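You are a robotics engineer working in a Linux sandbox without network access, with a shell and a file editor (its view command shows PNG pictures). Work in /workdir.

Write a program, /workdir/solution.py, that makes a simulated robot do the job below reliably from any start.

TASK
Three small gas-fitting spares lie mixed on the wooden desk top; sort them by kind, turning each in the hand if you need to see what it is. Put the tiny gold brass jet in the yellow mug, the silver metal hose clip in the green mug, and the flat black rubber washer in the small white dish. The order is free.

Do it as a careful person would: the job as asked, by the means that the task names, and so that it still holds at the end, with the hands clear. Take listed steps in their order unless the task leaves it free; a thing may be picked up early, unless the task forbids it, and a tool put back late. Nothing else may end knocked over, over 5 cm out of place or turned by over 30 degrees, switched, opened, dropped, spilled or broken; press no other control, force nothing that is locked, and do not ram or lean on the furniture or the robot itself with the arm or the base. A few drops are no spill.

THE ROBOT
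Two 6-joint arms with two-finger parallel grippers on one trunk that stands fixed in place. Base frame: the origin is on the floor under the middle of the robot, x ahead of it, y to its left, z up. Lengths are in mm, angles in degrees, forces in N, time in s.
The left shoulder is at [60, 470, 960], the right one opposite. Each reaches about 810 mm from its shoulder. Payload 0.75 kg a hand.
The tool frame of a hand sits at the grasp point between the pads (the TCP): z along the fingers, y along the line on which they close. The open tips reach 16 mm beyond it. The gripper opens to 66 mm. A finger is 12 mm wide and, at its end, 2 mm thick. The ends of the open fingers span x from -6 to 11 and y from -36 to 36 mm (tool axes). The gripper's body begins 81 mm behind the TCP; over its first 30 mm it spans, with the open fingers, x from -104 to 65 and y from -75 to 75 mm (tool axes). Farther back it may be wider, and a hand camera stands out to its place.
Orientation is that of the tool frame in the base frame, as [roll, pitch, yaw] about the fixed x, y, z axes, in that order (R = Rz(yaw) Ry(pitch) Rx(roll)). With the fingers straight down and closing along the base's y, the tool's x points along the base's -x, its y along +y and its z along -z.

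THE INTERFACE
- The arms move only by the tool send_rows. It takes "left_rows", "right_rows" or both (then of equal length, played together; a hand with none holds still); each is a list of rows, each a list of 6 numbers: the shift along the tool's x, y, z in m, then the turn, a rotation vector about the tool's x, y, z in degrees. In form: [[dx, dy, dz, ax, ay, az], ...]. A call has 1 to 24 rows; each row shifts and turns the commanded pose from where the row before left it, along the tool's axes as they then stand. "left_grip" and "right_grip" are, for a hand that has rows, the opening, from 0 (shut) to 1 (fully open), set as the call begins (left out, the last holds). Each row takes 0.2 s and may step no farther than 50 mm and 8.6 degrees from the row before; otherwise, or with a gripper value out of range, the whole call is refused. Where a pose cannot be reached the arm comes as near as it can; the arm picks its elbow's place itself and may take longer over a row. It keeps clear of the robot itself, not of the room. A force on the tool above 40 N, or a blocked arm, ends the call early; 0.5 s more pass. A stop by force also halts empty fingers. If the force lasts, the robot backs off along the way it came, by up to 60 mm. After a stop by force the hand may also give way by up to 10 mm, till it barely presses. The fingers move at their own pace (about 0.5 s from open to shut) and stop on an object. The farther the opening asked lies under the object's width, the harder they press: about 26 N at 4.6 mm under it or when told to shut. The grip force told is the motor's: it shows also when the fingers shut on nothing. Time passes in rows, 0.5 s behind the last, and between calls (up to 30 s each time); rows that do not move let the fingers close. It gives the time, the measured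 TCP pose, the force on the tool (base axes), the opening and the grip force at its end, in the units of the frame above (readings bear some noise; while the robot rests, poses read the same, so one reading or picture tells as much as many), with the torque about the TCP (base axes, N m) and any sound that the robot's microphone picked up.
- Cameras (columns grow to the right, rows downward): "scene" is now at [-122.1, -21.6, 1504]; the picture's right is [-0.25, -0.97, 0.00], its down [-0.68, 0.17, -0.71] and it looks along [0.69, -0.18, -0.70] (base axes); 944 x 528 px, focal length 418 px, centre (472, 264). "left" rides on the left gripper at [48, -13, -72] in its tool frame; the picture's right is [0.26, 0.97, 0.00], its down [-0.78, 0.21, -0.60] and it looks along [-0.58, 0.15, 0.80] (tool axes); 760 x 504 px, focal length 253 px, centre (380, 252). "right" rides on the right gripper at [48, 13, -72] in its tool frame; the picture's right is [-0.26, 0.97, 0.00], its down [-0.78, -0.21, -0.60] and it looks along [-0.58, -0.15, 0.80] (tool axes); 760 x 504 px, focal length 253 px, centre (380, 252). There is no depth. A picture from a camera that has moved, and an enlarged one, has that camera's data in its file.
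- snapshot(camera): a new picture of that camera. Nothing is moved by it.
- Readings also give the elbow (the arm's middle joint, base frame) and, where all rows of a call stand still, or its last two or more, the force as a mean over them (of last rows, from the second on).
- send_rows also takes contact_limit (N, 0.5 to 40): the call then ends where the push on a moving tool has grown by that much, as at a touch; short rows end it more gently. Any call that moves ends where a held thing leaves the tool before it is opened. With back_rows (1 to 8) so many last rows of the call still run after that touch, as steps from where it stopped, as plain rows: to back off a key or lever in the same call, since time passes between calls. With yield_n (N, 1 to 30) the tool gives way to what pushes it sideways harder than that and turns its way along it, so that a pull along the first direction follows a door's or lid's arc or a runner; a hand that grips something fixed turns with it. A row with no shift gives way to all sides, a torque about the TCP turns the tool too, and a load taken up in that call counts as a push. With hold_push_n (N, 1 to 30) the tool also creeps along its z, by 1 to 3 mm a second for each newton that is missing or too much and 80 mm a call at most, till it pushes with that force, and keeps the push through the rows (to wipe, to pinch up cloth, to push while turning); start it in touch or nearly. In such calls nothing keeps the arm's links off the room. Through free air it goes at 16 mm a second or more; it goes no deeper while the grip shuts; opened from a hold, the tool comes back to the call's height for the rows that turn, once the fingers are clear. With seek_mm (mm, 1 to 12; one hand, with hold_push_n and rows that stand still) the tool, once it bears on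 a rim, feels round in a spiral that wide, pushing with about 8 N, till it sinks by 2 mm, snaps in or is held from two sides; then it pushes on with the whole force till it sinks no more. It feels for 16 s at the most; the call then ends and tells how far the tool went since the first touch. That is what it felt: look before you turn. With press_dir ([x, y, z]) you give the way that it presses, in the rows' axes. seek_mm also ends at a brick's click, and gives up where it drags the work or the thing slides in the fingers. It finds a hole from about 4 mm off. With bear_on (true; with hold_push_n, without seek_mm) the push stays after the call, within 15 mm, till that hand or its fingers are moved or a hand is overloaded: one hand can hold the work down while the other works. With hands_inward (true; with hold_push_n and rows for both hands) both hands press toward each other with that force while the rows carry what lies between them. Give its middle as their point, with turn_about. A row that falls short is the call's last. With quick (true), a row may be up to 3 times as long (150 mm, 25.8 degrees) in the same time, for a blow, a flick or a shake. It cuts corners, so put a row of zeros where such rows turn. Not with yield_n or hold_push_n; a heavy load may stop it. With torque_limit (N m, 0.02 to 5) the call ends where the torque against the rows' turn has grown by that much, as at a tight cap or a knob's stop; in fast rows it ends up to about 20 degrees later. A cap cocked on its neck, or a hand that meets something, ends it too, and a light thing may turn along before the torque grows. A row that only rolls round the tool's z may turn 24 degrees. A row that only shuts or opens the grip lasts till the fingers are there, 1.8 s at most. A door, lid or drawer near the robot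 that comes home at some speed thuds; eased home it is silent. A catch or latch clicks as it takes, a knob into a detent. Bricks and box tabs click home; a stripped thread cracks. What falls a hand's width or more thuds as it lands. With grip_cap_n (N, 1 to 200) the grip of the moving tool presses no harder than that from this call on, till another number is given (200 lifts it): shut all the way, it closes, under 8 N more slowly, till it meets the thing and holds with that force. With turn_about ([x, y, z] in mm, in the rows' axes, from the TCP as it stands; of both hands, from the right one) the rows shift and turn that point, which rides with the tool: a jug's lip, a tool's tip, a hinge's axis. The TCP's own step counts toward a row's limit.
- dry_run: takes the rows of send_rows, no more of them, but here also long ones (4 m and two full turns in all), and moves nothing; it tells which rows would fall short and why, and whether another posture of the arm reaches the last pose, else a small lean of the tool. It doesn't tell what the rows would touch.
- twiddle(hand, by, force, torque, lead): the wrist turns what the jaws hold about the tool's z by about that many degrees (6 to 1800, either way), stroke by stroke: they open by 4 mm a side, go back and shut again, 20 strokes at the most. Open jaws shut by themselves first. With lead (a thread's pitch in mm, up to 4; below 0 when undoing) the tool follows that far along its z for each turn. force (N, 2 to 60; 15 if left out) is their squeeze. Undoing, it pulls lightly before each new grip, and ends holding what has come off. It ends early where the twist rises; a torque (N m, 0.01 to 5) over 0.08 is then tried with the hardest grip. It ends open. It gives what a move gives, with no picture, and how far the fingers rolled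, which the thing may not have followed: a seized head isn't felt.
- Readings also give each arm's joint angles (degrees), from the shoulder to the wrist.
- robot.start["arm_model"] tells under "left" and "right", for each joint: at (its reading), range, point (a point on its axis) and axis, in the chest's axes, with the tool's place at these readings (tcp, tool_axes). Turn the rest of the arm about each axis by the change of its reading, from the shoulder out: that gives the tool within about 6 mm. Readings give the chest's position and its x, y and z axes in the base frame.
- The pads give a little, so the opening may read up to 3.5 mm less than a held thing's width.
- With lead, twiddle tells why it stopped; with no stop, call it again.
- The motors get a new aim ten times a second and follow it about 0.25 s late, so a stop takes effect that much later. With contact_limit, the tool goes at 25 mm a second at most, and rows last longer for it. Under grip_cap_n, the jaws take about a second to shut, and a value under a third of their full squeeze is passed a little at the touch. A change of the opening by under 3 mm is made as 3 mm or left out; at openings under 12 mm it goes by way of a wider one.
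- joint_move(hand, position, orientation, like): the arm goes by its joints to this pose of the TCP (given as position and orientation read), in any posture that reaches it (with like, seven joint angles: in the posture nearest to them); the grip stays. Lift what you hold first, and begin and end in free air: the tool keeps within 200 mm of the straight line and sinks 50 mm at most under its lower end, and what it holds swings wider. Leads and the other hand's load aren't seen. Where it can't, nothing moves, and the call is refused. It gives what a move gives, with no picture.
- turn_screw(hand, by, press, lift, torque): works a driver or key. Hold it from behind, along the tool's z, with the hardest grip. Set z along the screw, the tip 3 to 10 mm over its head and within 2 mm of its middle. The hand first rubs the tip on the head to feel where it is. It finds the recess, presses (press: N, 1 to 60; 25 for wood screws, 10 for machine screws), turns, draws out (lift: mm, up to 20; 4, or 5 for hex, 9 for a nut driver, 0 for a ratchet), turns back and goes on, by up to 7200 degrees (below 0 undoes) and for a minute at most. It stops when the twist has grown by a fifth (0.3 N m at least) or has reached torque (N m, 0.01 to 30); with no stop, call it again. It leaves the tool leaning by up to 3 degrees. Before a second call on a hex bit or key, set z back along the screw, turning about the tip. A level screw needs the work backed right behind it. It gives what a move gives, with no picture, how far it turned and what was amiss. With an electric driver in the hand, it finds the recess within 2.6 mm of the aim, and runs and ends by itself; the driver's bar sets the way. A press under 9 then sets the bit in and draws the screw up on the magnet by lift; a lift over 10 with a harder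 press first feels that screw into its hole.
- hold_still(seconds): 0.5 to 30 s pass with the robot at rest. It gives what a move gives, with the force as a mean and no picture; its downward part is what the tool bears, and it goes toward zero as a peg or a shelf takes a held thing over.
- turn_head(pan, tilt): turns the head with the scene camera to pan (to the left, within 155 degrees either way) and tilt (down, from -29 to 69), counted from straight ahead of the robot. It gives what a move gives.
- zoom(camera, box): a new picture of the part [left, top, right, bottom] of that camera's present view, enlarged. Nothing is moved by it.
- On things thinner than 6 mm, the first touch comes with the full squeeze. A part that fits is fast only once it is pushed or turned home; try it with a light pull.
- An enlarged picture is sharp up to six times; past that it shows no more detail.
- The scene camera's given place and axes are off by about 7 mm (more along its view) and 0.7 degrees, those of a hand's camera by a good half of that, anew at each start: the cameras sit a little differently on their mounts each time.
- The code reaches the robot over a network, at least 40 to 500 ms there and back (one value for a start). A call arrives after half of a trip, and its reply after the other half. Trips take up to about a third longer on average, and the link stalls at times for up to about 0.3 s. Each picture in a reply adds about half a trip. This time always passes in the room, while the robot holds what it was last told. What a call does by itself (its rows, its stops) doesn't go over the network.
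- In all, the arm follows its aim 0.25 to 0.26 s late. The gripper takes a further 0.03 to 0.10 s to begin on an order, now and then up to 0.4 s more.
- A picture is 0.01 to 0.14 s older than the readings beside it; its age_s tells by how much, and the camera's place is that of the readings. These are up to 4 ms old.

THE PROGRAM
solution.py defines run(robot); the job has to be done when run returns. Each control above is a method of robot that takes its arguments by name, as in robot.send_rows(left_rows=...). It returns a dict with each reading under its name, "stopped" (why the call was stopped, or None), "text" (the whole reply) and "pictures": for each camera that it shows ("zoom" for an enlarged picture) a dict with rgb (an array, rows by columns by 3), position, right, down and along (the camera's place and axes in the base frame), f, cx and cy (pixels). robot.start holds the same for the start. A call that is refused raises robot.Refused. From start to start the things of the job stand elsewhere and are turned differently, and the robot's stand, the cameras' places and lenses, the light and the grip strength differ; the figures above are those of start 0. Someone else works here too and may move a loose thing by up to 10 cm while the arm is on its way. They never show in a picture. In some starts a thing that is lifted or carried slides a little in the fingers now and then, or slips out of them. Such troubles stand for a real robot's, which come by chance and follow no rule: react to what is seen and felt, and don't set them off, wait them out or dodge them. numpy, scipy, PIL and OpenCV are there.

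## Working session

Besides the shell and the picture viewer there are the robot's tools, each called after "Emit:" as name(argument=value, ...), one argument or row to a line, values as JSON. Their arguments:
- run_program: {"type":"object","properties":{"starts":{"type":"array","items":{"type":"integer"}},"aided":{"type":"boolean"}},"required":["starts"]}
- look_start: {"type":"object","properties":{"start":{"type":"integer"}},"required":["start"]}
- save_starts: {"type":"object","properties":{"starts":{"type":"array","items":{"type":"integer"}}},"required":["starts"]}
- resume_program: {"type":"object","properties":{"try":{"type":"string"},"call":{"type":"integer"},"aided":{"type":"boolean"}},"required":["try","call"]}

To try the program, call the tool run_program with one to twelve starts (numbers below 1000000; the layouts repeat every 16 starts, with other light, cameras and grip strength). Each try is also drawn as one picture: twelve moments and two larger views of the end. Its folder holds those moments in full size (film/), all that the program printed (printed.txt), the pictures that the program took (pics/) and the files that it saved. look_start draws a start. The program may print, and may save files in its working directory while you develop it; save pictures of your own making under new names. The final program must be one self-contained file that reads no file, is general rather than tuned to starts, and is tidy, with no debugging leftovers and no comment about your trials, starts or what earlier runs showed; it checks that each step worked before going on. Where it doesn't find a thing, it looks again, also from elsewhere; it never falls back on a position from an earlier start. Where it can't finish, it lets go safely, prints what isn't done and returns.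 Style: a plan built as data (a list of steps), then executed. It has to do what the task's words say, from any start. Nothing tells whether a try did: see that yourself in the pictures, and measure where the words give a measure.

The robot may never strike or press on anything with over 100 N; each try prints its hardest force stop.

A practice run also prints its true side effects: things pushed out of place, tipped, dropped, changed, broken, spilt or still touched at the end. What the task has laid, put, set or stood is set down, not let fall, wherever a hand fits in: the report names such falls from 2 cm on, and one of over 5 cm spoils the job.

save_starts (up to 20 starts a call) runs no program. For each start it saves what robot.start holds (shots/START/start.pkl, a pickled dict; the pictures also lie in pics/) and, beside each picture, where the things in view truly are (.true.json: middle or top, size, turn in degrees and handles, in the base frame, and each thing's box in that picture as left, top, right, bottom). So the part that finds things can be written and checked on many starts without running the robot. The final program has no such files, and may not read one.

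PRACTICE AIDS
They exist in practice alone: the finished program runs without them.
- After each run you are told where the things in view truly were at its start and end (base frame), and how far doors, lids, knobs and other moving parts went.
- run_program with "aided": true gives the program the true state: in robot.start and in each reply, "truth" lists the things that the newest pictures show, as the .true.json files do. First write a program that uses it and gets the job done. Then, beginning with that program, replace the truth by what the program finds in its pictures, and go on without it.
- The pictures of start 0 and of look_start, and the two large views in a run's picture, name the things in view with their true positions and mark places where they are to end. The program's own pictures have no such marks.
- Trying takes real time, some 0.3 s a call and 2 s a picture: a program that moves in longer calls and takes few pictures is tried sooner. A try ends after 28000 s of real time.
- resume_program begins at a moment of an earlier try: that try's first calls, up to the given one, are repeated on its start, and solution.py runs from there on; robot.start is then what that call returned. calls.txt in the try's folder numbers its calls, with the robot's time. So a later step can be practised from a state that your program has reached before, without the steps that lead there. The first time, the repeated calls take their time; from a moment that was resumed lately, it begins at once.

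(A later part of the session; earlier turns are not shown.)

Emit:
run_program(
  starts=[176,177,183,185,187,189,190,191,205,221],
  aided=true,
)

```text
start 176: the program ran to its end; ended at 278 s after 184 calls; force stops 0; side effects: none; picture: runs/028_start176/film.png
truly, at the start (base frame, mm): brass jet middle [421.0, -99.0, 806.0], turned 18.0 degrees; mug middle [608.0, -40.0, 847.0], turned 0.0 degrees; hose clip middle [421.0, -176.0, 804.0], turned 116.0 degrees; mug middle [569.0, -158.0, 847.0], turned 91.0 degrees; gas washer middle [418.0, 3.0, 801.0], turned 108.0 degrees; small dish middle [518.0, 68.0, 818.0], turned 84.0 degrees; calculator equals key middle [518.0, 202.0, 825.0], slid to -0.0 (shut 0.0, open 3.0); calculator zero key middle [516.0, 231.0, 825.0], slid to -0.0 (shut 0.0, open 3.0); calculator plus key middle [549.0, 175.0, 825.0], slid to -0.0 (shut 0.0, open 3.0); calculator nine key middle [547.0, 204.0, 825.0], slid to -0.0 (shut 0.0, open 3.0); calculator clear key middle [514.0, 259.0, 825.0], slid to -0.0 (shut 0.0, open 3.0); calculator eight key middle [545.0, 233.0, 825.0], slid to -0.0 (shut 0.0, open 3.0); calculator minus key middle [578.0, 177.0, 825.0], slid to -0.0 (shut 0.0, open 3.0); calculator seven key middle [543.0, 261.0, 825.0], slid to -0.0 (shut 0.0, open 3.0); calculator six key middle [575.0, 206.0, 825.0], slid to -0.0 (shut 0.0, open 3.0); calculator five key middle [573.0, 235.0, 825.0], slid to -0.0 (shut 0.0, open 3.0)
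truly, at the end (base frame, mm): mug middle [608.0, -40.0, 847.0], turned 0.0 degrees; mug middle [569.0, -158.0, 847.0], turned 92.0 degrees; gas washer middle [517.0, 68.0, 805.0], turned 130.0 degrees; small dish middle [518.0, 68.0, 818.0], turned 84.0 degrees; calculator clear key middle [514.0, 259.0, 825.0], slid to -0.0 (shut 0.0, open 3.0); calculator zero key middle [516.0, 231.0, 825.0], slid to -0.0 (shut 0.0, open 3.0); garlic roll middle [508.0, -491.0, 823.0]; calculator equals key middle [518.0, 202.0, 825.0], slid to -0.0 (shut 0.0, open 3.0); calculator seven key middle [543.0, 261.0, 825.0], slid to -0.0 (shut 0.0, open 3.0); gas receipt middle [530.0, -300.0, 800.0], its own corners [[469.0, -360.0, 800.0], [567.0, -378.0, 800.0], [591.0, -240.0, 800.0], [493.0, -222.0, 800.0]], 100% lying open; calculator eight key middle [545.0, 233.0, 825.0], slid to -0.0 (shut 0.0, open 3.0); calculator nine key middle [547.0, 204.0, 825.0], slid to -0.0 (shut 0.0, open 3.0); calculator four key middle [571.0, 264.0, 825.0], slid to -0.0 (shut 0.0, open 3.0); calculator five key middle [573.0, 235.0, 825.0], slid to -0.0 (shut 0.0, open 3.0); calculator plus key middle [549.0, 175.0, 825.0], slid to -0.0 (shut 0.0, open 3.0); calculator six key middle [575.0, 206.0, 825.0], slid to -0.0 (shut 0.0, open 3.0)
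truly, parts that move: calculator equals key slides from 0 (shut) to 3 (open) mm: -0 at the start, -0 to -0 on the way, -0 at the end; calculator zero key slides from 0 (shut) to 3 (open) mm: -0 at the start, -0 to -0 on the way, -0 at the end; calculator plus key slides from 0 (shut) to 3 (open) mm: -0 at the start, -0 to -0 on the way, -0 at the end; calculator nine key slides from 0 (shut) to 3 (open) mm: -0 at the start, -0 to -0 on the way, -0 at the end; calculator clear key slides from 0 (shut) to 3 (open) mm: -0 at the start, -0 to -0 on the way, -0 at the end; calculator eight key slides from 0 (shut) to 3 (open) mm: -0 at the start, -0 to -0 on the way, -0 at the end; calculator minus key slides from 0 (shut) to 3 (open) mm: -0 at the start, -0 to -0 on the way, -0 at the end; calculator seven key slides from 0 (shut) to 3 (open) mm: -0 at the start, -0 to -0 on the way, -0 at the end
rubber washer: the hand camera does not show it
rubber washer: it was put down for the other hand
Done: rubber washer into the white dish
Done: brass jet into the yellow mug
Done: hose clip into the green mug
calls 184 pics 76 cpu 30

start 177: the program ran to its end; ended at 270 s after 209 calls; force stops 0; side effects: none; picture: runs/028_start177/film.png
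truly, at the start (base frame, mm): brass jet middle [422.0, -88.0, 806.0], turned -92.0 degrees; mug middle [608.0, -40.0, 847.0], turned 0.0 degrees; hose clip middle [484.0, -68.0, 804.0], turned -1.0 degrees; mug middle [497.0, -155.0, 847.0], turned 172.0 degrees; gas washer middle [468.0, 113.0, 801.0], turned -8.0 degrees; small dish middle [543.0, 80.0, 818.0], turned 179.0 degrees; calculator equals key middle [518.0, 201.0, 825.0], slid to -0.0 (shut 0.0, open 3.0); calculator zero key middle [516.0, 230.0, 825.0], slid to -0.0 (shut 0.0, open 3.0); calculator clear key middle [514.0, 259.0, 825.0], slid to -0.0 (shut 0.0, open 3.0); calculator plus key middle [549.0, 175.0, 825.0], slid to -0.0 (shut 0.0, open 3.0); calculator nine key middle [547.0, 204.0, 825.0], slid to -0.0 (shut 0.0, open 3.0); calculator eight key middle [545.0, 232.0, 825.0], slid to -0.0 (shut 0.0, open 3.0); gas receipt middle [530.0, -300.0, 800.0], its own corners [[469.0, -360.0, 800.0], [567.0, -378.0, 800.0], [591.0, -240.0, 800.0], [493.0, -222.0, 800.0]], 100% lying open; calculator seven key middle [543.0, 261.0, 825.0], slid to -0.0 (shut 0.0, open 3.0); calculator minus key middle [578.0, 177.0, 825.0], slid to -0.0 (shut 0.0, open 3.0); calculator six key middle [576.0, 206.0, 825.0], slid to -0.0 (shut 0.0, open 3.0)
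truly, at the end (base frame, mm): mug middle [608.0, -40.0, 847.0], turned 0.0 degrees; mug middle [497.0, -155.0, 847.0], turned 172.0 degrees; gas washer middle [538.0, 84.0, 814.0], turned -123.0 degrees; small dish middle [543.0, 80.0, 818.0], turned 179.0 degrees; calculator clear key middle [514.0, 259.0, 825.0], slid to -0.0 (shut 0.0, open 3.0); calculator zero key middle [516.0, 230.0, 825.0], slid to -0.0 (shut 0.0, open 3.0); garlic roll middle [508.0, -491.0, 823.0]; calculator equals key middle [518.0, 201.0, 825.0], slid to -0.0 (shut 0.0, open 3.0); gas receipt middle [530.0, -300.0, 800.0], its own corners [[469.0, -360.0, 800.0], [567.0, -378.0, 800.0], [591.0, -240.0, 800.0], [493.0, -222.0, 800.0]], 100% lying open; calculator seven key middle [543.0, 261.0, 825.0], slid to -0.0 (shut 0.0, open 3.0); calculator eight key middle [545.0, 232.0, 825.0], slid to -0.0 (shut 0.0, open 3.0); calculator nine key middle [547.0, 204.0, 825.0], slid to -0.0 (shut 0.0, open 3.0); calculator four key middle [571.0, 263.0, 825.0], slid to -0.0 (shut 0.0, open 3.0); calculator five key middle [574.0, 234.0, 825.0], slid to -0.0 (shut 0.0, open 3.0); calculator plus key middle [549.0, 175.0, 825.0], slid to -0.0 (shut 0.0, open 3.0); dinner plate middle [550.0, -500.0, 812.0], turned -90.0 degrees
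truly, parts that move: calculator equals key slides from 0 (shut) to 3 (open) mm: -0 at the start, -0 to -0 on the way, -0 at the end; calculator zero key slides from 0 (shut) to 3 (open) mm: -0 at the start, -0 to -0 on the way, -0 at the end; calculator clear key slides from 0 (shut) to 3 (open) mm: -0 at the start, -0 to -0 on the way, -0 at the end; calculator plus key slides from 0 (shut) to 3 (open) mm: -0 at the start, -0 to -0 on the way, -0 at the end; calculator nine key slides from 0 (shut) to 3 (open) mm: -0 at the start, -0 to -0 on the way, -0 at the end; calculator eight key slides from 0 (shut) to 3 (open) mm: -0 at the start, -0 to -0 on the way, -0 at the end; calculator seven key slides from 0 (shut) to 3 (open) mm: -0 at the start, -0 to -0 on the way, -0 at the end; calculator minus key slides from 0 (shut) to 3 (open) mm: -0 at the start, -0 to -0 on the way, -0 at the end
rubber washer: it slipped out of the fingers
Done: rubber washer into the white dish
Done: brass jet into the yellow mug
Done: hose clip into the green mug
calls 209 pics 71 cpu 25

start 183: the program ran to its end; ended at 256 s after 171 calls; force stops 0; side effects: none; picture: runs/028_start183/film.png
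truly, at the start (base frame, mm): brass jet middle [480.0, -151.0, 806.0], turned 83.0 degrees; mug middle [608.0, -40.0, 847.0], turned 0.0 degrees; hose clip middle [502.0, -83.0, 804.0], turned 63.0 degrees; mug middle [598.0, -150.0, 847.0], turned 0.0 degrees; gas washer middle [483.0, 75.0, 801.0], turned 40.0 degrees; small dish middle [560.0, 70.0, 818.0], turned -90.0 degrees; calculator equals key middle [518.0, 202.0, 825.0], slid to -0.0 (shut 0.0, open 3.0); calculator zero key middle [516.0, 231.0, 825.0], slid to -0.0 (shut 0.0, open 3.0); calculator plus key middle [549.0, 175.0, 825.0], slid to -0.0 (shut 0.0, open 3.0); gas receipt middle [530.0, -300.0, 800.0], its own corners [[469.0, -360.0, 800.0], [567.0, -378.0, 800.0], [591.0, -240.0, 800.0], [493.0, -222.0, 800.0]], 100% lying open; calculator nine key middle [547.0, 204.0, 825.0], slid to -0.0 (shut 0.0, open 3.0); calculator clear key middle [514.0, 259.0, 825.0], slid to -0.0 (shut 0.0, open 3.0); calculator eight key middle [545.0, 233.0, 825.0], slid to -0.0 (shut 0.0, open 3.0); calculator minus key middle [578.0, 177.0, 825.0], slid to -0.0 (shut 0.0, open 3.0); calculator seven key middle [543.0, 261.0, 825.0], slid to -0.0 (shut 0.0, open 3.0); calculator six key middle [575.0, 206.0, 825.0], slid to -0.0 (shut 0.0, open 3.0)
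truly, at the end (base frame, mm): mug middle [608.0, -40.0, 847.0], turned 0.0 degrees; mug middle [598.0, -150.0, 847.0], turned 0.0 degrees; gas washer middle [535.0, 71.0, 805.0], turned 15.0 degrees; small dish middle [534.0, 71.0, 818.0], turned -89.0 degrees; calculator clear key middle [514.0, 259.0, 825.0], slid to -0.0 (shut 0.0, open 3.0); calculator zero key middle [516.0, 231.0, 825.0], slid to -0.0 (shut 0.0, open 3.0); calculator seven key middle [543.0, 261.0, 825.0], slid to -0.0 (shut 0.0, open 3.0); calculator equals key middle [518.0, 202.0, 825.0], slid to -0.0 (shut 0.0, open 3.0); calculator eight key middle [545.0, 233.0, 825.0], slid to -0.0 (shut 0.0, open 3.0); garlic roll middle [508.0, -491.0, 823.0]; gas receipt middle [530.0, -300.0, 800.0], its own corners [[469.0, -360.0, 800.0], [567.0, -378.0, 800.0], [591.0, -240.0, 800.0], [493.0, -222.0, 800.0]], 100% lying open; calculator nine key middle [547.0, 204.0, 825.0], slid to -0.0 (shut 0.0, open 3.0); calculator four key middle [571.0, 264.0, 825.0], slid to -0.0 (shut 0.0, open 3.0); calculator five key middle [573.0, 235.0, 825.0], slid to -0.0 (shut 0.0, open 3.0); calculator plus key middle [549.0, 175.0, 825.0], slid to -0.0 (shut 0.0, open 3.0); calculator six key middle [575.0, 206.0, 825.0], slid to -0.0 (shut 0.0, open 3.0)
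truly, parts that move: calculator equals key slides from 0 (shut) to 3 (open) mm: -0 at the start, -0 to -0 on the way, -0 at the end; calculator zero key slides from 0 (shut) to 3 (open) mm: -0 at the start, -0 to -0 on the way, -0 at the end; calculator plus key slides from 0 (shut) to 3 (open) mm: -0 at the start, -0 to -0 on the way, -0 at the end; calculator nine key slides from 0 (shut) to 3 (open) mm: -0 at the start, -0 to -0 on the way, -0 at the end; calculator clear key slides from 0 (shut) to 3 (open) mm: -0 at the start, -0 to -0 on the way, -0 at the end; calculator eight key slides from 0 (shut) to 3 (open) mm: -0 at the start, -0 to -0 on the way, -0 at the end; calculator minus key slides from 0 (shut) to 3 (open) mm: -0 at the start, -0 to -0 on the way, -0 at the end; calculator seven key slides from 0 (shut) to 3 (open) mm: -0 at the start, -0 to -0 on the way, -0 at the end
rubber washer: the hand had no room to take it
rubber washer: the hand had no room to take it
rubber washer: the hand had no room to take it
rubber washer: the hand had no room to take it
Done: rubber washer into the white dish
Done: brass jet into the yellow mug
Done: hose clip into the green mug
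calls 171 pics 84 cpu 44

start 185: the program ran to its end; ended at 199 s after 157 calls; force stops 0; side effects: none; picture: runs/028_start185/film.png
truly, at the start (base frame, mm): brass jet middle [493.0, 89.0, 806.0], turned -136.0 degrees; mug middle [608.0, -40.0, 847.0], turned 0.0 degrees; hose clip middle [492.0, -161.0, 804.0], turned 124.0 degrees; mug middle [598.0, -150.0, 847.0], turned 0.0 degrees; gas washer middle [486.0, 11.0, 801.0], turned 160.0 degrees; small dish middle [573.0, 65.0, 818.0], turned 2.0 degrees; calculator equals key middle [518.0, 201.0, 825.0], slid to -0.0 (shut 0.0, open 3.0); calculator zero key middle [516.0, 230.0, 825.0], slid to -0.0 (shut 0.0, open 3.0); calculator plus key middle [549.0, 175.0, 825.0], slid to -0.0 (shut 0.0, open 3.0); calculator clear key middle [514.0, 259.0, 825.0], slid to -0.0 (shut 0.0, open 3.0); calculator nine key middle [547.0, 204.0, 825.0], slid to -0.0 (shut 0.0, open 3.0); calculator eight key middle [545.0, 232.0, 825.0], slid to -0.0 (shut 0.0, open 3.0); calculator seven key middle [543.0, 261.0, 825.0], slid to -0.0 (shut 0.0, open 3.0); calculator minus key middle [578.0, 177.0, 825.0], slid to -0.0 (shut 0.0, open 3.0); calculator six key middle [576.0, 206.0, 825.0], slid to -0.0 (shut 0.0, open 3.0); gas receipt middle [530.0, -300.0, 800.0], its own corners [[469.0, -360.0, 800.0], [567.0, -378.0, 800.0], [591.0, -240.0, 800.0], [493.0, -222.0, 800.0]], 100% lying open
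truly, at the end (base frame, mm): mug middle [608.0, -40.0, 847.0], turned 0.0 degrees; hose clip middle [592.0, -143.0, 811.0], turned 148.0 degrees; mug middle [598.0, -150.0, 847.0], turned 0.0 degrees; gas washer middle [573.0, 61.0, 805.0], turned 162.0 degrees; small dish middle [573.0, 65.0, 818.0], turned 2.0 degrees; calculator clear key middle [514.0, 259.0, 825.0], slid to -0.0 (shut 0.0, open 3.0); calculator zero key middle [516.0, 230.0, 825.0], slid to -0.0 (shut 0.0, open 3.0); calculator seven key middle [543.0, 261.0, 825.0], slid to -0.0 (shut 0.0, open 3.0); calculator equals key middle [518.0, 201.0, 825.0], slid to -0.0 (shut 0.0, open 3.0); garlic roll middle [508.0, -491.0, 823.0]; gas receipt middle [530.0, -300.0, 800.0], its own corners [[469.0, -360.0, 800.0], [567.0, -378.0, 800.0], [591.0, -240.0, 800.0], [493.0, -222.0, 800.0]], 100% lying open; calculator eight key middle [545.0, 232.0, 825.0], slid to -0.0 (shut 0.0, open 3.0); calculator nine key middle [547.0, 204.0, 825.0], slid to -0.0 (shut 0.0, open 3.0); calculator four key middle [571.0, 263.0, 825.0], slid to -0.0 (shut 0.0, open 3.0); calculator five key middle [574.0, 234.0, 825.0], slid to -0.0 (shut 0.0, open 3.0); calculator plus key middle [549.0, 175.0, 825.0], slid to -0.0 (shut 0.0, open 3.0)
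truly, parts that move: calculator equals key slides from 0 (shut) to 3 (open) mm: -0 at the start, -0 to -0 on the way, -0 at the end; calculator zero key slides from 0 (shut) to 3 (open) mm: -0 at the start, -0 to -0 on the way, -0 at the end; calculator plus key slides from 0 (shut) to 3 (open) mm: -0 at the start, -0 to -0 on the way, -0 at the end; calculator clear key slides from 0 (shut) to 3 (open) mm: -0 at the start, -0 to -0 on the way, -0 at the end; calculator nine key slides from 0 (shut) to 3 (open) mm: -0 at the start, -0 to -0 on the way, -0 at the end; calculator eight key slides from 0 (shut) to 3 (open) mm: -0 at the start, -0 to -0 on the way, -0 at the end; calculator seven key slides from 0 (shut) to 3 (open) mm: -0 at the start, -0 to -0 on the way, -0 at the end; calculator minus key slides from 0 (shut) to 3 (open) mm: -0 at the start, -0 to -0 on the way, -0 at the end
brass jet: the hand camera does not show it
Done: rubber washer into the white dish
Done: brass jet into the yellow mug
Done: hose clip into the green mug
calls 157 pics 62 cpu 24

start 187: the program ran to its end; ended at 282 s after 193 calls; force stops 0; side effects: none; picture: runs/028_start187/film.png
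truly, at the start (base frame, mm): brass jet middle [560.0, -105.0, 806.0], turned 92.0 degrees; mug middle [658.0, -40.0, 847.0], turned 0.0 degrees; hose clip middle [561.0, -28.0, 804.0], turned -133.0 degrees; mug middle [648.0, -150.0, 847.0], turned 0.0 degrees; gas washer middle [500.0, 110.0, 801.0], turned 125.0 degrees; small dish middle [589.0, 61.0, 818.0], turned 84.0 degrees; gas receipt middle [580.0, -300.0, 800.0], its own corners [[519.0, -360.0, 800.0], [617.0, -378.0, 800.0], [641.0, -240.0, 800.0], [543.0, -222.0, 800.0]], 100% lying open; calculator equals key middle [568.0, 202.0, 825.0], slid to -0.0 (shut 0.0, open 3.0); calculator zero key middle [566.0, 231.0, 825.0], slid to -0.0 (shut 0.0, open 3.0); calculator plus key middle [599.0, 175.0, 825.0], slid to -0.0 (shut 0.0, open 3.0); calculator clear key middle [564.0, 259.0, 825.0], slid to -0.0 (shut 0.0, open 3.0); calculator nine key middle [597.0, 204.0, 825.0], slid to -0.0 (shut 0.0, open 3.0)
truly, at the end (base frame, mm): mug middle [658.0, -40.0, 847.0], turned 0.0 degrees; mug middle [648.0, -150.0, 847.0], turned 0.0 degrees; gas washer middle [568.0, 66.0, 805.0], turned 122.0 degrees; small dish middle [568.0, 66.0, 818.0], turned 84.0 degrees; calculator clear key middle [564.0, 259.0, 825.0], slid to -0.0 (shut 0.0, open 3.0); calculator zero key middle [566.0, 231.0, 825.0], slid to -0.0 (shut 0.0, open 3.0); calculator equals key middle [568.0, 202.0, 825.0], slid to -0.0 (shut 0.0, open 3.0); garlic roll middle [558.0, -491.0, 823.0]; calculator seven key middle [593.0, 261.0, 825.0], slid to -0.0 (shut 0.0, open 3.0); gas receipt middle [580.0, -300.0, 800.0], its own corners [[519.0, -360.0, 800.0], [617.0, -378.0, 800.0], [641.0, -240.0, 800.0], [543.0, -222.0, 800.0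]], 100% lying open; calculator eight key middle [595.0, 233.0, 825.0], slid to -0.0 (shut 0.0, open 3.0)
truly, parts that move: calculator equals key slides from 0 (shut) to 3 (open) mm: -0 at the start, -0 to -0 on the way, -0 at the end; calculator zero key slides from 0 (shut) to 3 (open) mm: -0 at the start, -0 to -0 on the way, -0 at the end; calculator plus key slides from 0 (shut) to 3 (open) mm: -0 at the start, -0 to -0 on the way, -0 at the end; calculator clear key slides from 0 (shut) to 3 (open) mm: -0 at the start, -0 to -0 on the way, -0 at the end; calculator nine key slides from 0 (shut) to 3 (open) mm: -0 at the start, -0 to -0 on the way, -0 at the end; calculator seven key slides from 0 (shut) to 3 (open) mm: -0 at the start, -0 to -0 on the way, -0 at the end; calculator eight key slides from 0 (shut) to 3 (open) mm: -0 at the start, -0 to -0 on the way, -0 at the end; calculator four key slides from 0 (shut) to 3 (open) mm: -0 at the start, -0 to -0 on the way, -0 at the end
rubber washer: the hand had no room to take it
rubber washer: the hand had no room to take it
rubber washer: the hand had no room to take it
rubber washer: the hand had no room to take it
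Done: rubber washer into the white dish
Done: brass jet into the yellow mug
Done: hose clip into the green mug
calls 193 pics 99 cpu 43

start 189: the program ran to its end; ended at 167 s after 124 calls; force stops 0; side effects: none; picture: runs/028_start189/film.png
truly, at the start (base frame, mm): brass jet middle [501.0, -128.0, 806.0], turned -25.0 degrees; mug middle [608.0, -40.0, 847.0], turned 0.0 degrees; hose clip middle [430.0, -64.0, 804.0], turned 113.0 degrees; mug middle [598.0, -150.0, 847.0], turned 0.0 degrees; gas washer middle [519.0, -27.0, 801.0], turned 92.0 degrees; small dish middle [498.0, 70.0, 818.0], turned -168.0 degrees; gas receipt middle [530.0, -300.0, 800.0], its own corners [[469.0, -360.0, 800.0], [567.0, -378.0, 800.0], [591.0, -240.0, 800.0], [493.0, -222.0, 800.0]], 100% lying open; calculator equals key middle [518.0, 201.0, 825.0], slid to -0.0 (shut 0.0, open 3.0); calculator zero key middle [516.0, 230.0, 825.0], slid to -0.0 (shut 0.0, open 3.0); calculator plus key middle [549.0, 175.0, 825.0], slid to -0.0 (shut 0.0, open 3.0); calculator clear key middle [514.0, 259.0, 825.0], slid to -0.0 (shut 0.0, open 3.0); calculator nine key middle [547.0, 204.0, 825.0], slid to -0.0 (shut 0.0, open 3.0); calculator eight key middle [545.0, 232.0, 825.0], slid to -0.0 (shut 0.0, open 3.0); calculator seven key middle [543.0, 261.0, 825.0], slid to -0.0 (shut 0.0, open 3.0); calculator minus key middle [578.0, 177.0, 825.0], slid to -0.0 (shut 0.0, open 3.0); calculator six key middle [576.0, 206.0, 825.0], slid to -0.0 (shut 0.0, open 3.0)
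truly, at the end (base frame, mm): mug middle [608.0, -40.0, 847.0], turned 0.0 degrees; mug middle [598.0, -150.0, 847.0], turned 0.0 degrees; gas washer middle [499.0, 72.0, 805.0], turned 123.0 degrees; small dish middle [498.0, 70.0, 818.0], turned -168.0 degrees; calculator clear key middle [514.0, 259.0, 825.0], slid to -0.0 (shut 0.0, open 3.0); calculator zero key middle [516.0, 230.0, 825.0], slid to -0.0 (shut 0.0, open 3.0); calculator equals key middle [518.0, 201.0, 825.0], slid to -0.0 (shut 0.0, open 3.0); calculator seven key middle [543.0, 261.0, 825.0], slid to -0.0 (shut 0.0, open 3.0); calculator eight key middle [545.0, 232.0, 825.0], slid to -0.0 (shut 0.0, open 3.0); garlic roll middle [508.0, -491.0, 823.0]; gas receipt middle [530.0, -300.0, 800.0], its own corners [[469.0, -360.0, 800.0], [567.0, -378.0, 800.0], [591.0, -240.0, 800.0], [493.0, -222.0, 800.0]], 100% lying open; calculator nine key middle [547.0, 204.0, 825.0], slid to -0.0 (shut 0.0, open 3.0); calculator four key middle [571.0, 263.0, 825.0], slid to -0.0 (shut 0.0, open 3.0); calculator five key middle [574.0, 234.0, 825.0], slid to -0.0 (shut 0.0, open 3.0); calculator plus key middle [549.0, 175.0, 825.0], slid to -0.0 (shut 0.0, open 3.0); calculator six key middle [576.0, 206.0, 825.0], slid to -0.0 (shut 0.0, open 3.0)
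truly, parts that move: calculator equals key slides from 0 (shut) to 3 (open) mm: -0 at the start, -0 to -0 on the way, -0 at the end; calculator zero key slides from 0 (shut) to 3 (open) mm: -0 at the start, -0 to -0 on the way, -0 at the end; calculator plus key slides from 0 (shut) to 3 (open) mm: -0 at the start, -0 to -0 on the way, -0 at the end; calculator clear key slides from 0 (shut) to 3 (open) mm: -0 at the start, -0 to -0 on the way, -0 at the end; calculator nine key slides from 0 (shut) to 3 (open) mm: -0 at the start, -0 to -0 on the way, -0 at the end; calculator eight key slides from 0 (shut) to 3 (open) mm: -0 at the start, -0 to -0 on the way, -0 at the end; calculator seven key slides from 0 (shut) to 3 (open) mm: -0 at the start, -0 to -0 on the way, -0 at the end; calculator minus key slides from 0 (shut) to 3 (open) mm: -0 at the start, -0 to -0 on the way, -0 at the end
Done: rubber washer into the white dish
Done: brass jet into the yellow mug
Done: hose clip into the green mug
calls 124 pics 52 cpu 18

start 190: the program ran to its end; ended at 168 s after 130 calls; force stops 0; side effects: none; picture: runs/028_start190/film.png
truly, at the start (base frame, mm): brass jet middle [464.0, -103.0, 806.0], turned 64.0 degrees; mug middle [623.0, -51.0, 847.0], turned -6.0 degrees; hose clip middle [533.0, -132.0, 804.0], turned -40.0 degrees; mug middle [648.0, -150.0, 847.0], turned 0.0 degrees; gas washer middle [507.0, 86.0, 801.0], turned -162.0 degrees; small dish middle [593.0, 67.0, 818.0], turned 72.0 degrees; calculator equals key middle [568.0, 201.0, 825.0], slid to -0.0 (shut 0.0, open 3.0); calculator zero key middle [566.0, 230.0, 825.0], slid to -0.0 (shut 0.0, open 3.0); calculator clear key middle [564.0, 259.0, 825.0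], slid to -0.0 (shut 0.0, open 3.0); calculator plus key middle [599.0, 175.0, 825.0], slid to -0.0 (shut 0.0, open 3.0); calculator nine key middle [597.0, 204.0, 825.0], slid to -0.0 (shut 0.0, open 3.0); calculator eight key middle [595.0, 232.0, 825.0], slid to -0.0 (shut 0.0, open 3.0); calculator seven key middle [593.0, 261.0, 825.0], slid to -0.0 (shut 0.0, open 3.0); calculator minus key middle [628.0, 177.0, 825.0], slid to -0.0 (shut 0.0, open 3.0)
truly, at the end (base frame, mm): mug middle [623.0, -51.0, 847.0], turned -6.0 degrees; hose clip middle [639.0, -147.0, 811.0], turned -31.0 degrees; mug middle [648.0, -150.0, 847.0], turned 0.0 degrees; gas washer middle [594.0, 63.0, 805.0], turned -150.0 degrees; small dish middle [592.0, 66.0, 818.0], turned 70.0 degrees; calculator clear key middle [564.0, 259.0, 825.0], slid to -0.0 (shut 0.0, open 3.0); calculator zero key middle [566.0, 230.0, 825.0], slid to -0.0 (shut 0.0, open 3.0); calculator equals key middle [568.0, 201.0, 825.0], slid to -0.0 (shut 0.0, open 3.0); garlic roll middle [558.0, -491.0, 823.0]; calculator seven key middle [593.0, 261.0, 825.0], slid to -0.0 (shut 0.0, open 3.0); gas receipt middle [580.0, -300.0, 800.0], its own corners [[519.0, -360.0, 800.0], [617.0, -378.0, 800.0], [641.0, -240.0, 800.0], [543.0, -222.0, 800.0]], 100% lying open; calculator eight key middle [595.0, 232.0, 825.0], slid to -0.0 (shut 0.0, open 3.0)
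truly, parts that move: calculator equals key slides from 0 (shut) to 3 (open) mm: -0 at the start, -0 to -0 on the way, -0 at the end; calculator zero key slides from 0 (shut) to 3 (open) mm: -0 at the start, -0 to -0 on the way, -0 at the end; calculator clear key slides from 0 (shut) to 3 (open) mm: -0 at the start, -0 to -0 on the way, -0 at the end; calculator plus key slides from 0 (shut) to 3 (open) mm: -0 at the start, -0 to -0 on the way, -0 at the end; calculator nine key slides from 0 (shut) to 3 (open) mm: -0 at the start, -0 to -0 on the way, -0 at the end; calculator eight key slides from 0 (shut) to 3 (open) mm: -0 at the start, -0 to -0 on the way, -0 at the end; calculator seven key slides from 0 (shut) to 3 (open) mm: -0 at the start, -0 to -0 on the way, -0 at the end; calculator minus key slides from 0 (shut) to 3 (open) mm: -0 at the start, -0 to -0 on the way, -0 at the end
Done: rubber washer into the white dish
Done: brass jet into the yellow mug
Done: hose clip into the green mug
calls 130 pics 53 cpu 18

start 191: the program ran to its end; ended at 208 s after 152 calls; force stops 0; side effects: none; picture: runs/028_start191/film.png
truly, at the start (base frame, mm): brass jet middle [516.0, -231.0, 806.0], turned 132.0 degrees; mug middle [575.0, -93.0, 847.0], turned -4.0 degrees; hose clip middle [467.0, -246.0, 804.0], turned -41.0 degrees; mug middle [598.0, -200.0, 847.0], turned 0.0 degrees; gas washer middle [473.0, -76.0, 801.0], turned 75.0 degrees; small dish middle [545.0, 7.0, 818.0], turned 178.0 degrees; gas receipt middle [530.0, -350.0, 800.0], its own corners [[469.0, -410.0, 800.0], [567.0, -428.0, 800.0], [591.0, -290.0, 800.0], [493.0, -272.0, 800.0]], 100% lying open; calculator equals key middle [518.0, 151.0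, 825.0], slid to -0.0 (shut 0.0, open 3.0); calculator zero key middle [516.0, 180.0, 825.0], slid to -0.0 (shut 0.0, open 3.0); calculator plus key middle [549.0, 125.0, 825.0], slid to -0.0 (shut 0.0, open 3.0); garlic roll middle [508.0, -541.0, 823.0]; calculator clear key middle [514.0, 209.0, 825.0], slid to -0.0 (shut 0.0, open 3.0); calculator nine key middle [547.0, 154.0, 825.0], slid to -0.0 (shut 0.0, open 3.0); calculator eight key middle [545.0, 182.0, 825.0], slid to -0.0 (shut 0.0, open 3.0); calculator minus key middle [578.0, 127.0, 825.0], slid to -0.0 (shut 0.0, open 3.0); garlic roll middle [579.0, -519.0, 823.0]
truly, at the end (base frame, mm): mug middle [575.0, -93.0, 847.0], turned -4.0 degrees; hose clip middle [587.0, -197.0, 811.0], turned 20.0 degrees; mug middle [598.0, -200.0, 847.0], turned 0.0 degrees; gas washer middle [549.0, 10.0, 805.0], turned 90.0 degrees; small dish middle [545.0, 7.0, 818.0], turned 178.0 degrees; calculator clear key middle [514.0, 209.0, 825.0], slid to -0.0 (shut 0.0, open 3.0); gas receipt middle [530.0, -350.0, 800.0], its own corners [[469.0, -410.0, 800.0], [567.0, -428.0, 800.0], [591.0, -290.0, 800.0], [493.0, -272.0, 800.0]], 100% lying open; calculator zero key middle [516.0, 180.0, 825.0], slid to -0.0 (shut 0.0, open 3.0); calculator seven key middle [543.0, 211.0, 825.0], slid to -0.0 (shut 0.0, open 3.0); calculator equals key middle [518.0, 151.0, 825.0], slid to -0.0 (shut 0.0, open 3.0); calculator eight key middle [545.0, 182.0, 825.0], slid to -0.0 (shut 0.0, open 3.0); garlic roll middle [508.0, -541.0, 823.0]; calculator four key middle [571.0, 213.0, 825.0], slid to -0.0 (shut 0.0, open 3.0); calculator nine key middle [547.0, 154.0, 825.0], slid to -0.0 (shut 0.0, open 3.0); calculator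 five key middle [573.0, 184.0, 825.0], slid to -0.0 (shut 0.0, open 3.0); calculator plus key middle [549.0, 125.0, 825.0], slid to -0.0 (shut 0.0, open 3.0)
truly, parts that move: calculator equals key slides from 0 (shut) to 3 (open) mm: -0 at the start, -0 to -0 on the way, -0 at the end; calculator zero key slides from 0 (shut) to 3 (open) mm: -0 at the start, -0 to -0 on the way, -0 at the end; calculator plus key slides from 0 (shut) to 3 (open) mm: -0 at the start, -0 to -0 on the way, -0 at the end; calculator clear key slides from 0 (shut) to 3 (open) mm: -0 at the start, -0 to -0 on the way, -0 at the end; calculator nine key slides from 0 (shut) to 3 (open) mm: -0 at the start, -0 to -0 on the way, -0 at the end; calculator eight key slides from 0 (shut) to 3 (open) mm: -0 at the start, -0 to -0 on the way, -0 at the end; calculator minus key slides from 0 (shut) to 3 (open) mm: -0 at the start, -0 to -0 on the way, -0 at the end; calculator seven key slides from 0 (shut) to 3 (open) mm: -0 at the start, -0 to -0 on the way, -0 at the end
rubber washer: the hand camera does not show it
hose clip: the hand camera does not show it
Done: rubber washer into the white dish
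Done: brass jet into the yellow mug
Done: hose clip into the green mug
calls 152 pics 71 cpu 28

start 205: the program ran to its end; ended at 206 s after 135 calls; force stops 0; side effects: none; picture: runs/028_start205/film.png
truly, at the start (base frame, mm): brass jet middle [501.0, -128.0, 806.0], turned -25.0 degrees; mug middle [608.0, -40.0, 847.0], turned 0.0 degrees; hose clip middle [430.0, -64.0, 804.0], turned 113.0 degrees; mug middle [598.0, -150.0, 847.0], turned 0.0 degrees; gas washer middle [519.0, -27.0, 801.0], turned 92.0 degrees; small dish middle [498.0, 70.0, 818.0], turned -168.0 degrees; calculator equals key middle [518.0, 201.0, 825.0], slid to -0.0 (shut 0.0, open 3.0); calculator zero key middle [516.0, 230.0, 825.0], slid to -0.0 (shut 0.0, open 3.0); calculator plus key middle [549.0, 175.0, 825.0], slid to -0.0 (shut 0.0, open 3.0); calculator clear key middle [514.0, 259.0, 825.0], slid to -0.0 (shut 0.0, open 3.0); calculator nine key middle [547.0, 204.0, 825.0], slid to -0.0 (shut 0.0, open 3.0); calculator eight key middle [545.0, 232.0, 825.0], slid to -0.0 (shut 0.0, open 3.0); gas receipt middle [530.0, -300.0, 800.0], its own corners [[469.0, -360.0, 800.0], [567.0, -378.0, 800.0], [591.0, -240.0, 800.0], [493.0, -222.0, 800.0]], 100% lying open; calculator minus key middle [578.0, 177.0, 825.0], slid to -0.0 (shut 0.0, open 3.0); calculator seven key middle [543.0, 261.0, 825.0], slid to -0.0 (shut 0.0, open 3.0); calculator six key middle [576.0, 206.0, 825.0], slid to -0.0 (shut 0.0, open 3.0)
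truly, at the end (base frame, mm): mug middle [608.0, -40.0, 847.0], turned 0.0 degrees; mug middle [568.0, -142.0, 847.0], turned 0.0 degrees; gas washer middle [497.0, 70.0, 805.0], turned 122.0 degrees; small dish middle [498.0, 70.0, 818.0], turned -168.0 degrees; calculator clear key middle [514.0, 259.0, 825.0], slid to -0.0 (shut 0.0, open 3.0); calculator zero key middle [516.0, 230.0, 825.0], slid to -0.0 (shut 0.0, open 3.0); calculator equals key middle [518.0, 201.0, 825.0], slid to -0.0 (shut 0.0, open 3.0); calculator seven key middle [543.0, 261.0, 825.0], slid to -0.0 (shut 0.0, open 3.0); calculator eight key middle [545.0, 232.0, 825.0], slid to -0.0 (shut 0.0, open 3.0); garlic roll middle [508.0, -491.0, 823.0]; gas receipt middle [530.0, -300.0, 800.0], its own corners [[469.0, -360.0, 800.0], [567.0, -378.0, 800.0], [591.0, -240.0, 800.0], [493.0, -222.0, 800.0]], 100% lying open; calculator nine key middle [547.0, 204.0, 825.0], slid to -0.0 (shut 0.0, open 3.0); calculator four key middle [571.0, 263.0, 825.0], slid to -0.0 (shut 0.0, open 3.0); calculator five key middle [574.0, 234.0, 825.0], slid to -0.0 (shut 0.0, open 3.0); calculator plus key middle [549.0, 175.0, 825.0], slid to -0.0 (shut 0.0, open 3.0); calculator six key middle [576.0, 206.0, 825.0], slid to -0.0 (shut 0.0, open 3.0)
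truly, parts that move: calculator equals key slides from 0 (shut) to 3 (open) mm: -0 at the start, -0 to -0 on the way, -0 at the end; calculator zero key slides from 0 (shut) to 3 (open) mm: -0 at the start, -0 to -0 on the way, -0 at the end; calculator plus key slides from 0 (shut) to 3 (open) mm: -0 at the start, -0 to -0 on the way, -0 at the end; calculator clear key slides from 0 (shut) to 3 (open) mm: -0 at the start, -0 to -0 on the way, -0 at the end; calculator nine key slides from 0 (shut) to 3 (open) mm: -0 at the start, -0 to -0 on the way, -0 at the end; calculator eight key slides from 0 (shut) to 3 (open) mm: -0 at the start, -0 to -0 on the way, -0 at the end; calculator minus key slides from 0 (shut) to 3 (open) mm: -0 at the start, -0 to -0 on the way, -0 at the end; calculator seven key slides from 0 (shut) to 3 (open) mm: -0 at the start, -0 to -0 on the way, -0 at the end
brass jet: something on the desk was moved
Done: rubber washer into the white dish
Done: brass jet into the yellow mug
Done: hose clip into the green mug
calls 135 pics 56 cpu 23

start 221: the program ran to its end; ended at 188 s after 124 calls; force stops 0; side effects: none; picture: runs/028_start221/film.png
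truly, at the start (base frame, mm): brass jet middle [501.0, -128.0, 806.0], turned -25.0 degrees; mug middle [608.0, -40.0, 847.0], turned 0.0 degrees; hose clip middle [430.0, -64.0, 804.0], turned 113.0 degrees; mug middle [598.0, -150.0, 847.0], turned 0.0 degrees; gas washer middle [519.0, -27.0, 801.0], turned 92.0 degrees; small dish middle [498.0, 70.0, 818.0], turned -168.0 degrees; calculator equals key middle [518.0, 201.0, 825.0], slid to -0.0 (shut 0.0, open 3.0); calculator zero key middle [516.0, 230.0, 825.0], slid to -0.0 (shut 0.0, open 3.0); gas receipt middle [530.0, -300.0, 800.0], its own corners [[469.0, -360.0, 800.0], [567.0, -378.0, 800.0], [591.0, -240.0, 800.0], [493.0, -222.0, 800.0]], 100% lying open; calculator plus key middle [549.0, 175.0, 825.0], slid to -0.0 (shut 0.0, open 3.0); calculator clear key middle [514.0, 259.0, 825.0], slid to -0.0 (shut 0.0, open 3.0); calculator nine key middle [547.0, 204.0, 825.0], slid to -0.0 (shut 0.0, open 3.0); calculator eight key middle [545.0, 232.0, 825.0], slid to -0.0 (shut 0.0, open 3.0); calculator minus key middle [578.0, 177.0, 825.0], slid to -0.0 (shut 0.0, open 3.0); calculator seven key middle [543.0, 261.0, 825.0], slid to -0.0 (shut 0.0, open 3.0); calculator six key middle [576.0, 206.0, 825.0], slid to -0.0 (shut 0.0, open 3.0)
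truly, at the end (base frame, mm): mug middle [608.0, -40.0, 847.0], turned 0.0 degrees; mug middle [598.0, -150.0, 847.0], turned 0.0 degrees; gas washer middle [497.0, 70.0, 805.0], turned 121.0 degrees; small dish middle [497.0, 70.0, 818.0], turned -168.0 degrees; calculator clear key middle [514.0, 259.0, 825.0], slid to -0.0 (shut 0.0, open 3.0); calculator zero key middle [516.0, 230.0, 825.0], slid to -0.0 (shut 0.0, open 3.0); calculator equals key middle [518.0, 201.0, 825.0], slid to -0.0 (shut 0.0, open 3.0); calculator seven key middle [543.0, 261.0, 825.0], slid to -0.0 (shut 0.0, open 3.0); calculator eight key middle [545.0, 232.0, 825.0], slid to -0.0 (shut 0.0, open 3.0); garlic roll middle [508.0, -491.0, 823.0]; gas receipt middle [530.0, -300.0, 800.0], its own corners [[469.0, -360.0, 800.0], [567.0, -378.0, 800.0], [591.0, -240.0, 800.0], [493.0, -222.0, 800.0]], 100% lying open; calculator nine key middle [547.0, 204.0, 825.0], slid to -0.0 (shut 0.0, open 3.0); calculator four key middle [571.0, 263.0, 825.0], slid to -0.0 (shut 0.0, open 3.0); calculator five key middle [574.0, 234.0, 825.0], slid to -0.0 (shut 0.0, open 3.0); calculator plus key middle [549.0, 175.0, 825.0], slid to -0.0 (shut 0.0, open 3.0); calculator six key middle [576.0, 206.0, 825.0], slid to -0.0 (shut 0.0, open 3.0)
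truly, parts that move: calculator equals key slides from 0 (shut) to 3 (open) mm: -0 at the start, -0 to -0 on the way, -0 at the end; calculator zero key slides from 0 (shut) to 3 (open) mm: -0 at the start, -0 to -0 on the way, -0 at the end; calculator plus key slides from 0 (shut) to 3 (open) mm: -0 at the start, -0 to -0 on the way, -0 at the end; calculator clear key slides from 0 (shut) to 3 (open) mm: -0 at the start, -0 to -0 on the way, -0 at the end; calculator nine key slides from 0 (shut) to 3 (open) mm: -0 at the start, -0 to -0 on the way, -0 at the end; calculator eight key slides from 0 (shut) to 3 (open) mm: -0 at the start, -0 to -0 on the way, -0 at the end; calculator minus key slides from 0 (shut) to 3 (open) mm: -0 at the start, -0 to -0 on the way, -0 at the end; calculator seven key slides from 0 (shut) to 3 (open) mm: -0 at the start, -0 to -0 on the way, -0 at the end
Done: rubber washer into the white dish
Done: brass jet into the yellow mug
Done: hose clip into the green mug
calls 124 pics 52 cpu 18
```

```bash
cd /workdir; ls; ls runs | tail -20; wc -l src/*.py; cat build.sh
```

```text
build.sh
dev
pics
runs
shots
solution.py
src
src_v1
start0
026_start164
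026_start165
026_start166
026_start167
026_start168
026_start169
026_start171
026_start173
026_start175
027_start173
028_start176
028_start177
028_start183
028_start185
028_start187
028_start189
028_start190
028_start191
028_start205
028_start221
  101 src/a_head.py
  288 src/b_vision.py
   57 src/c_hand.py
  259 src/d_arm.py
  193 src/e_desk.py
  390 src/f_job.py
 1288 total
#!/bin/sh
cd /workdir; cat src/*.py > dev/main.py
if [ "$1" = final ]; then cp dev/main.py solution.py; else cat dev/main.py dev/wrap.py > solution.py; fi
python3 -c "import ast;ast.parse(open('/workdir/solution.py').read())"
```

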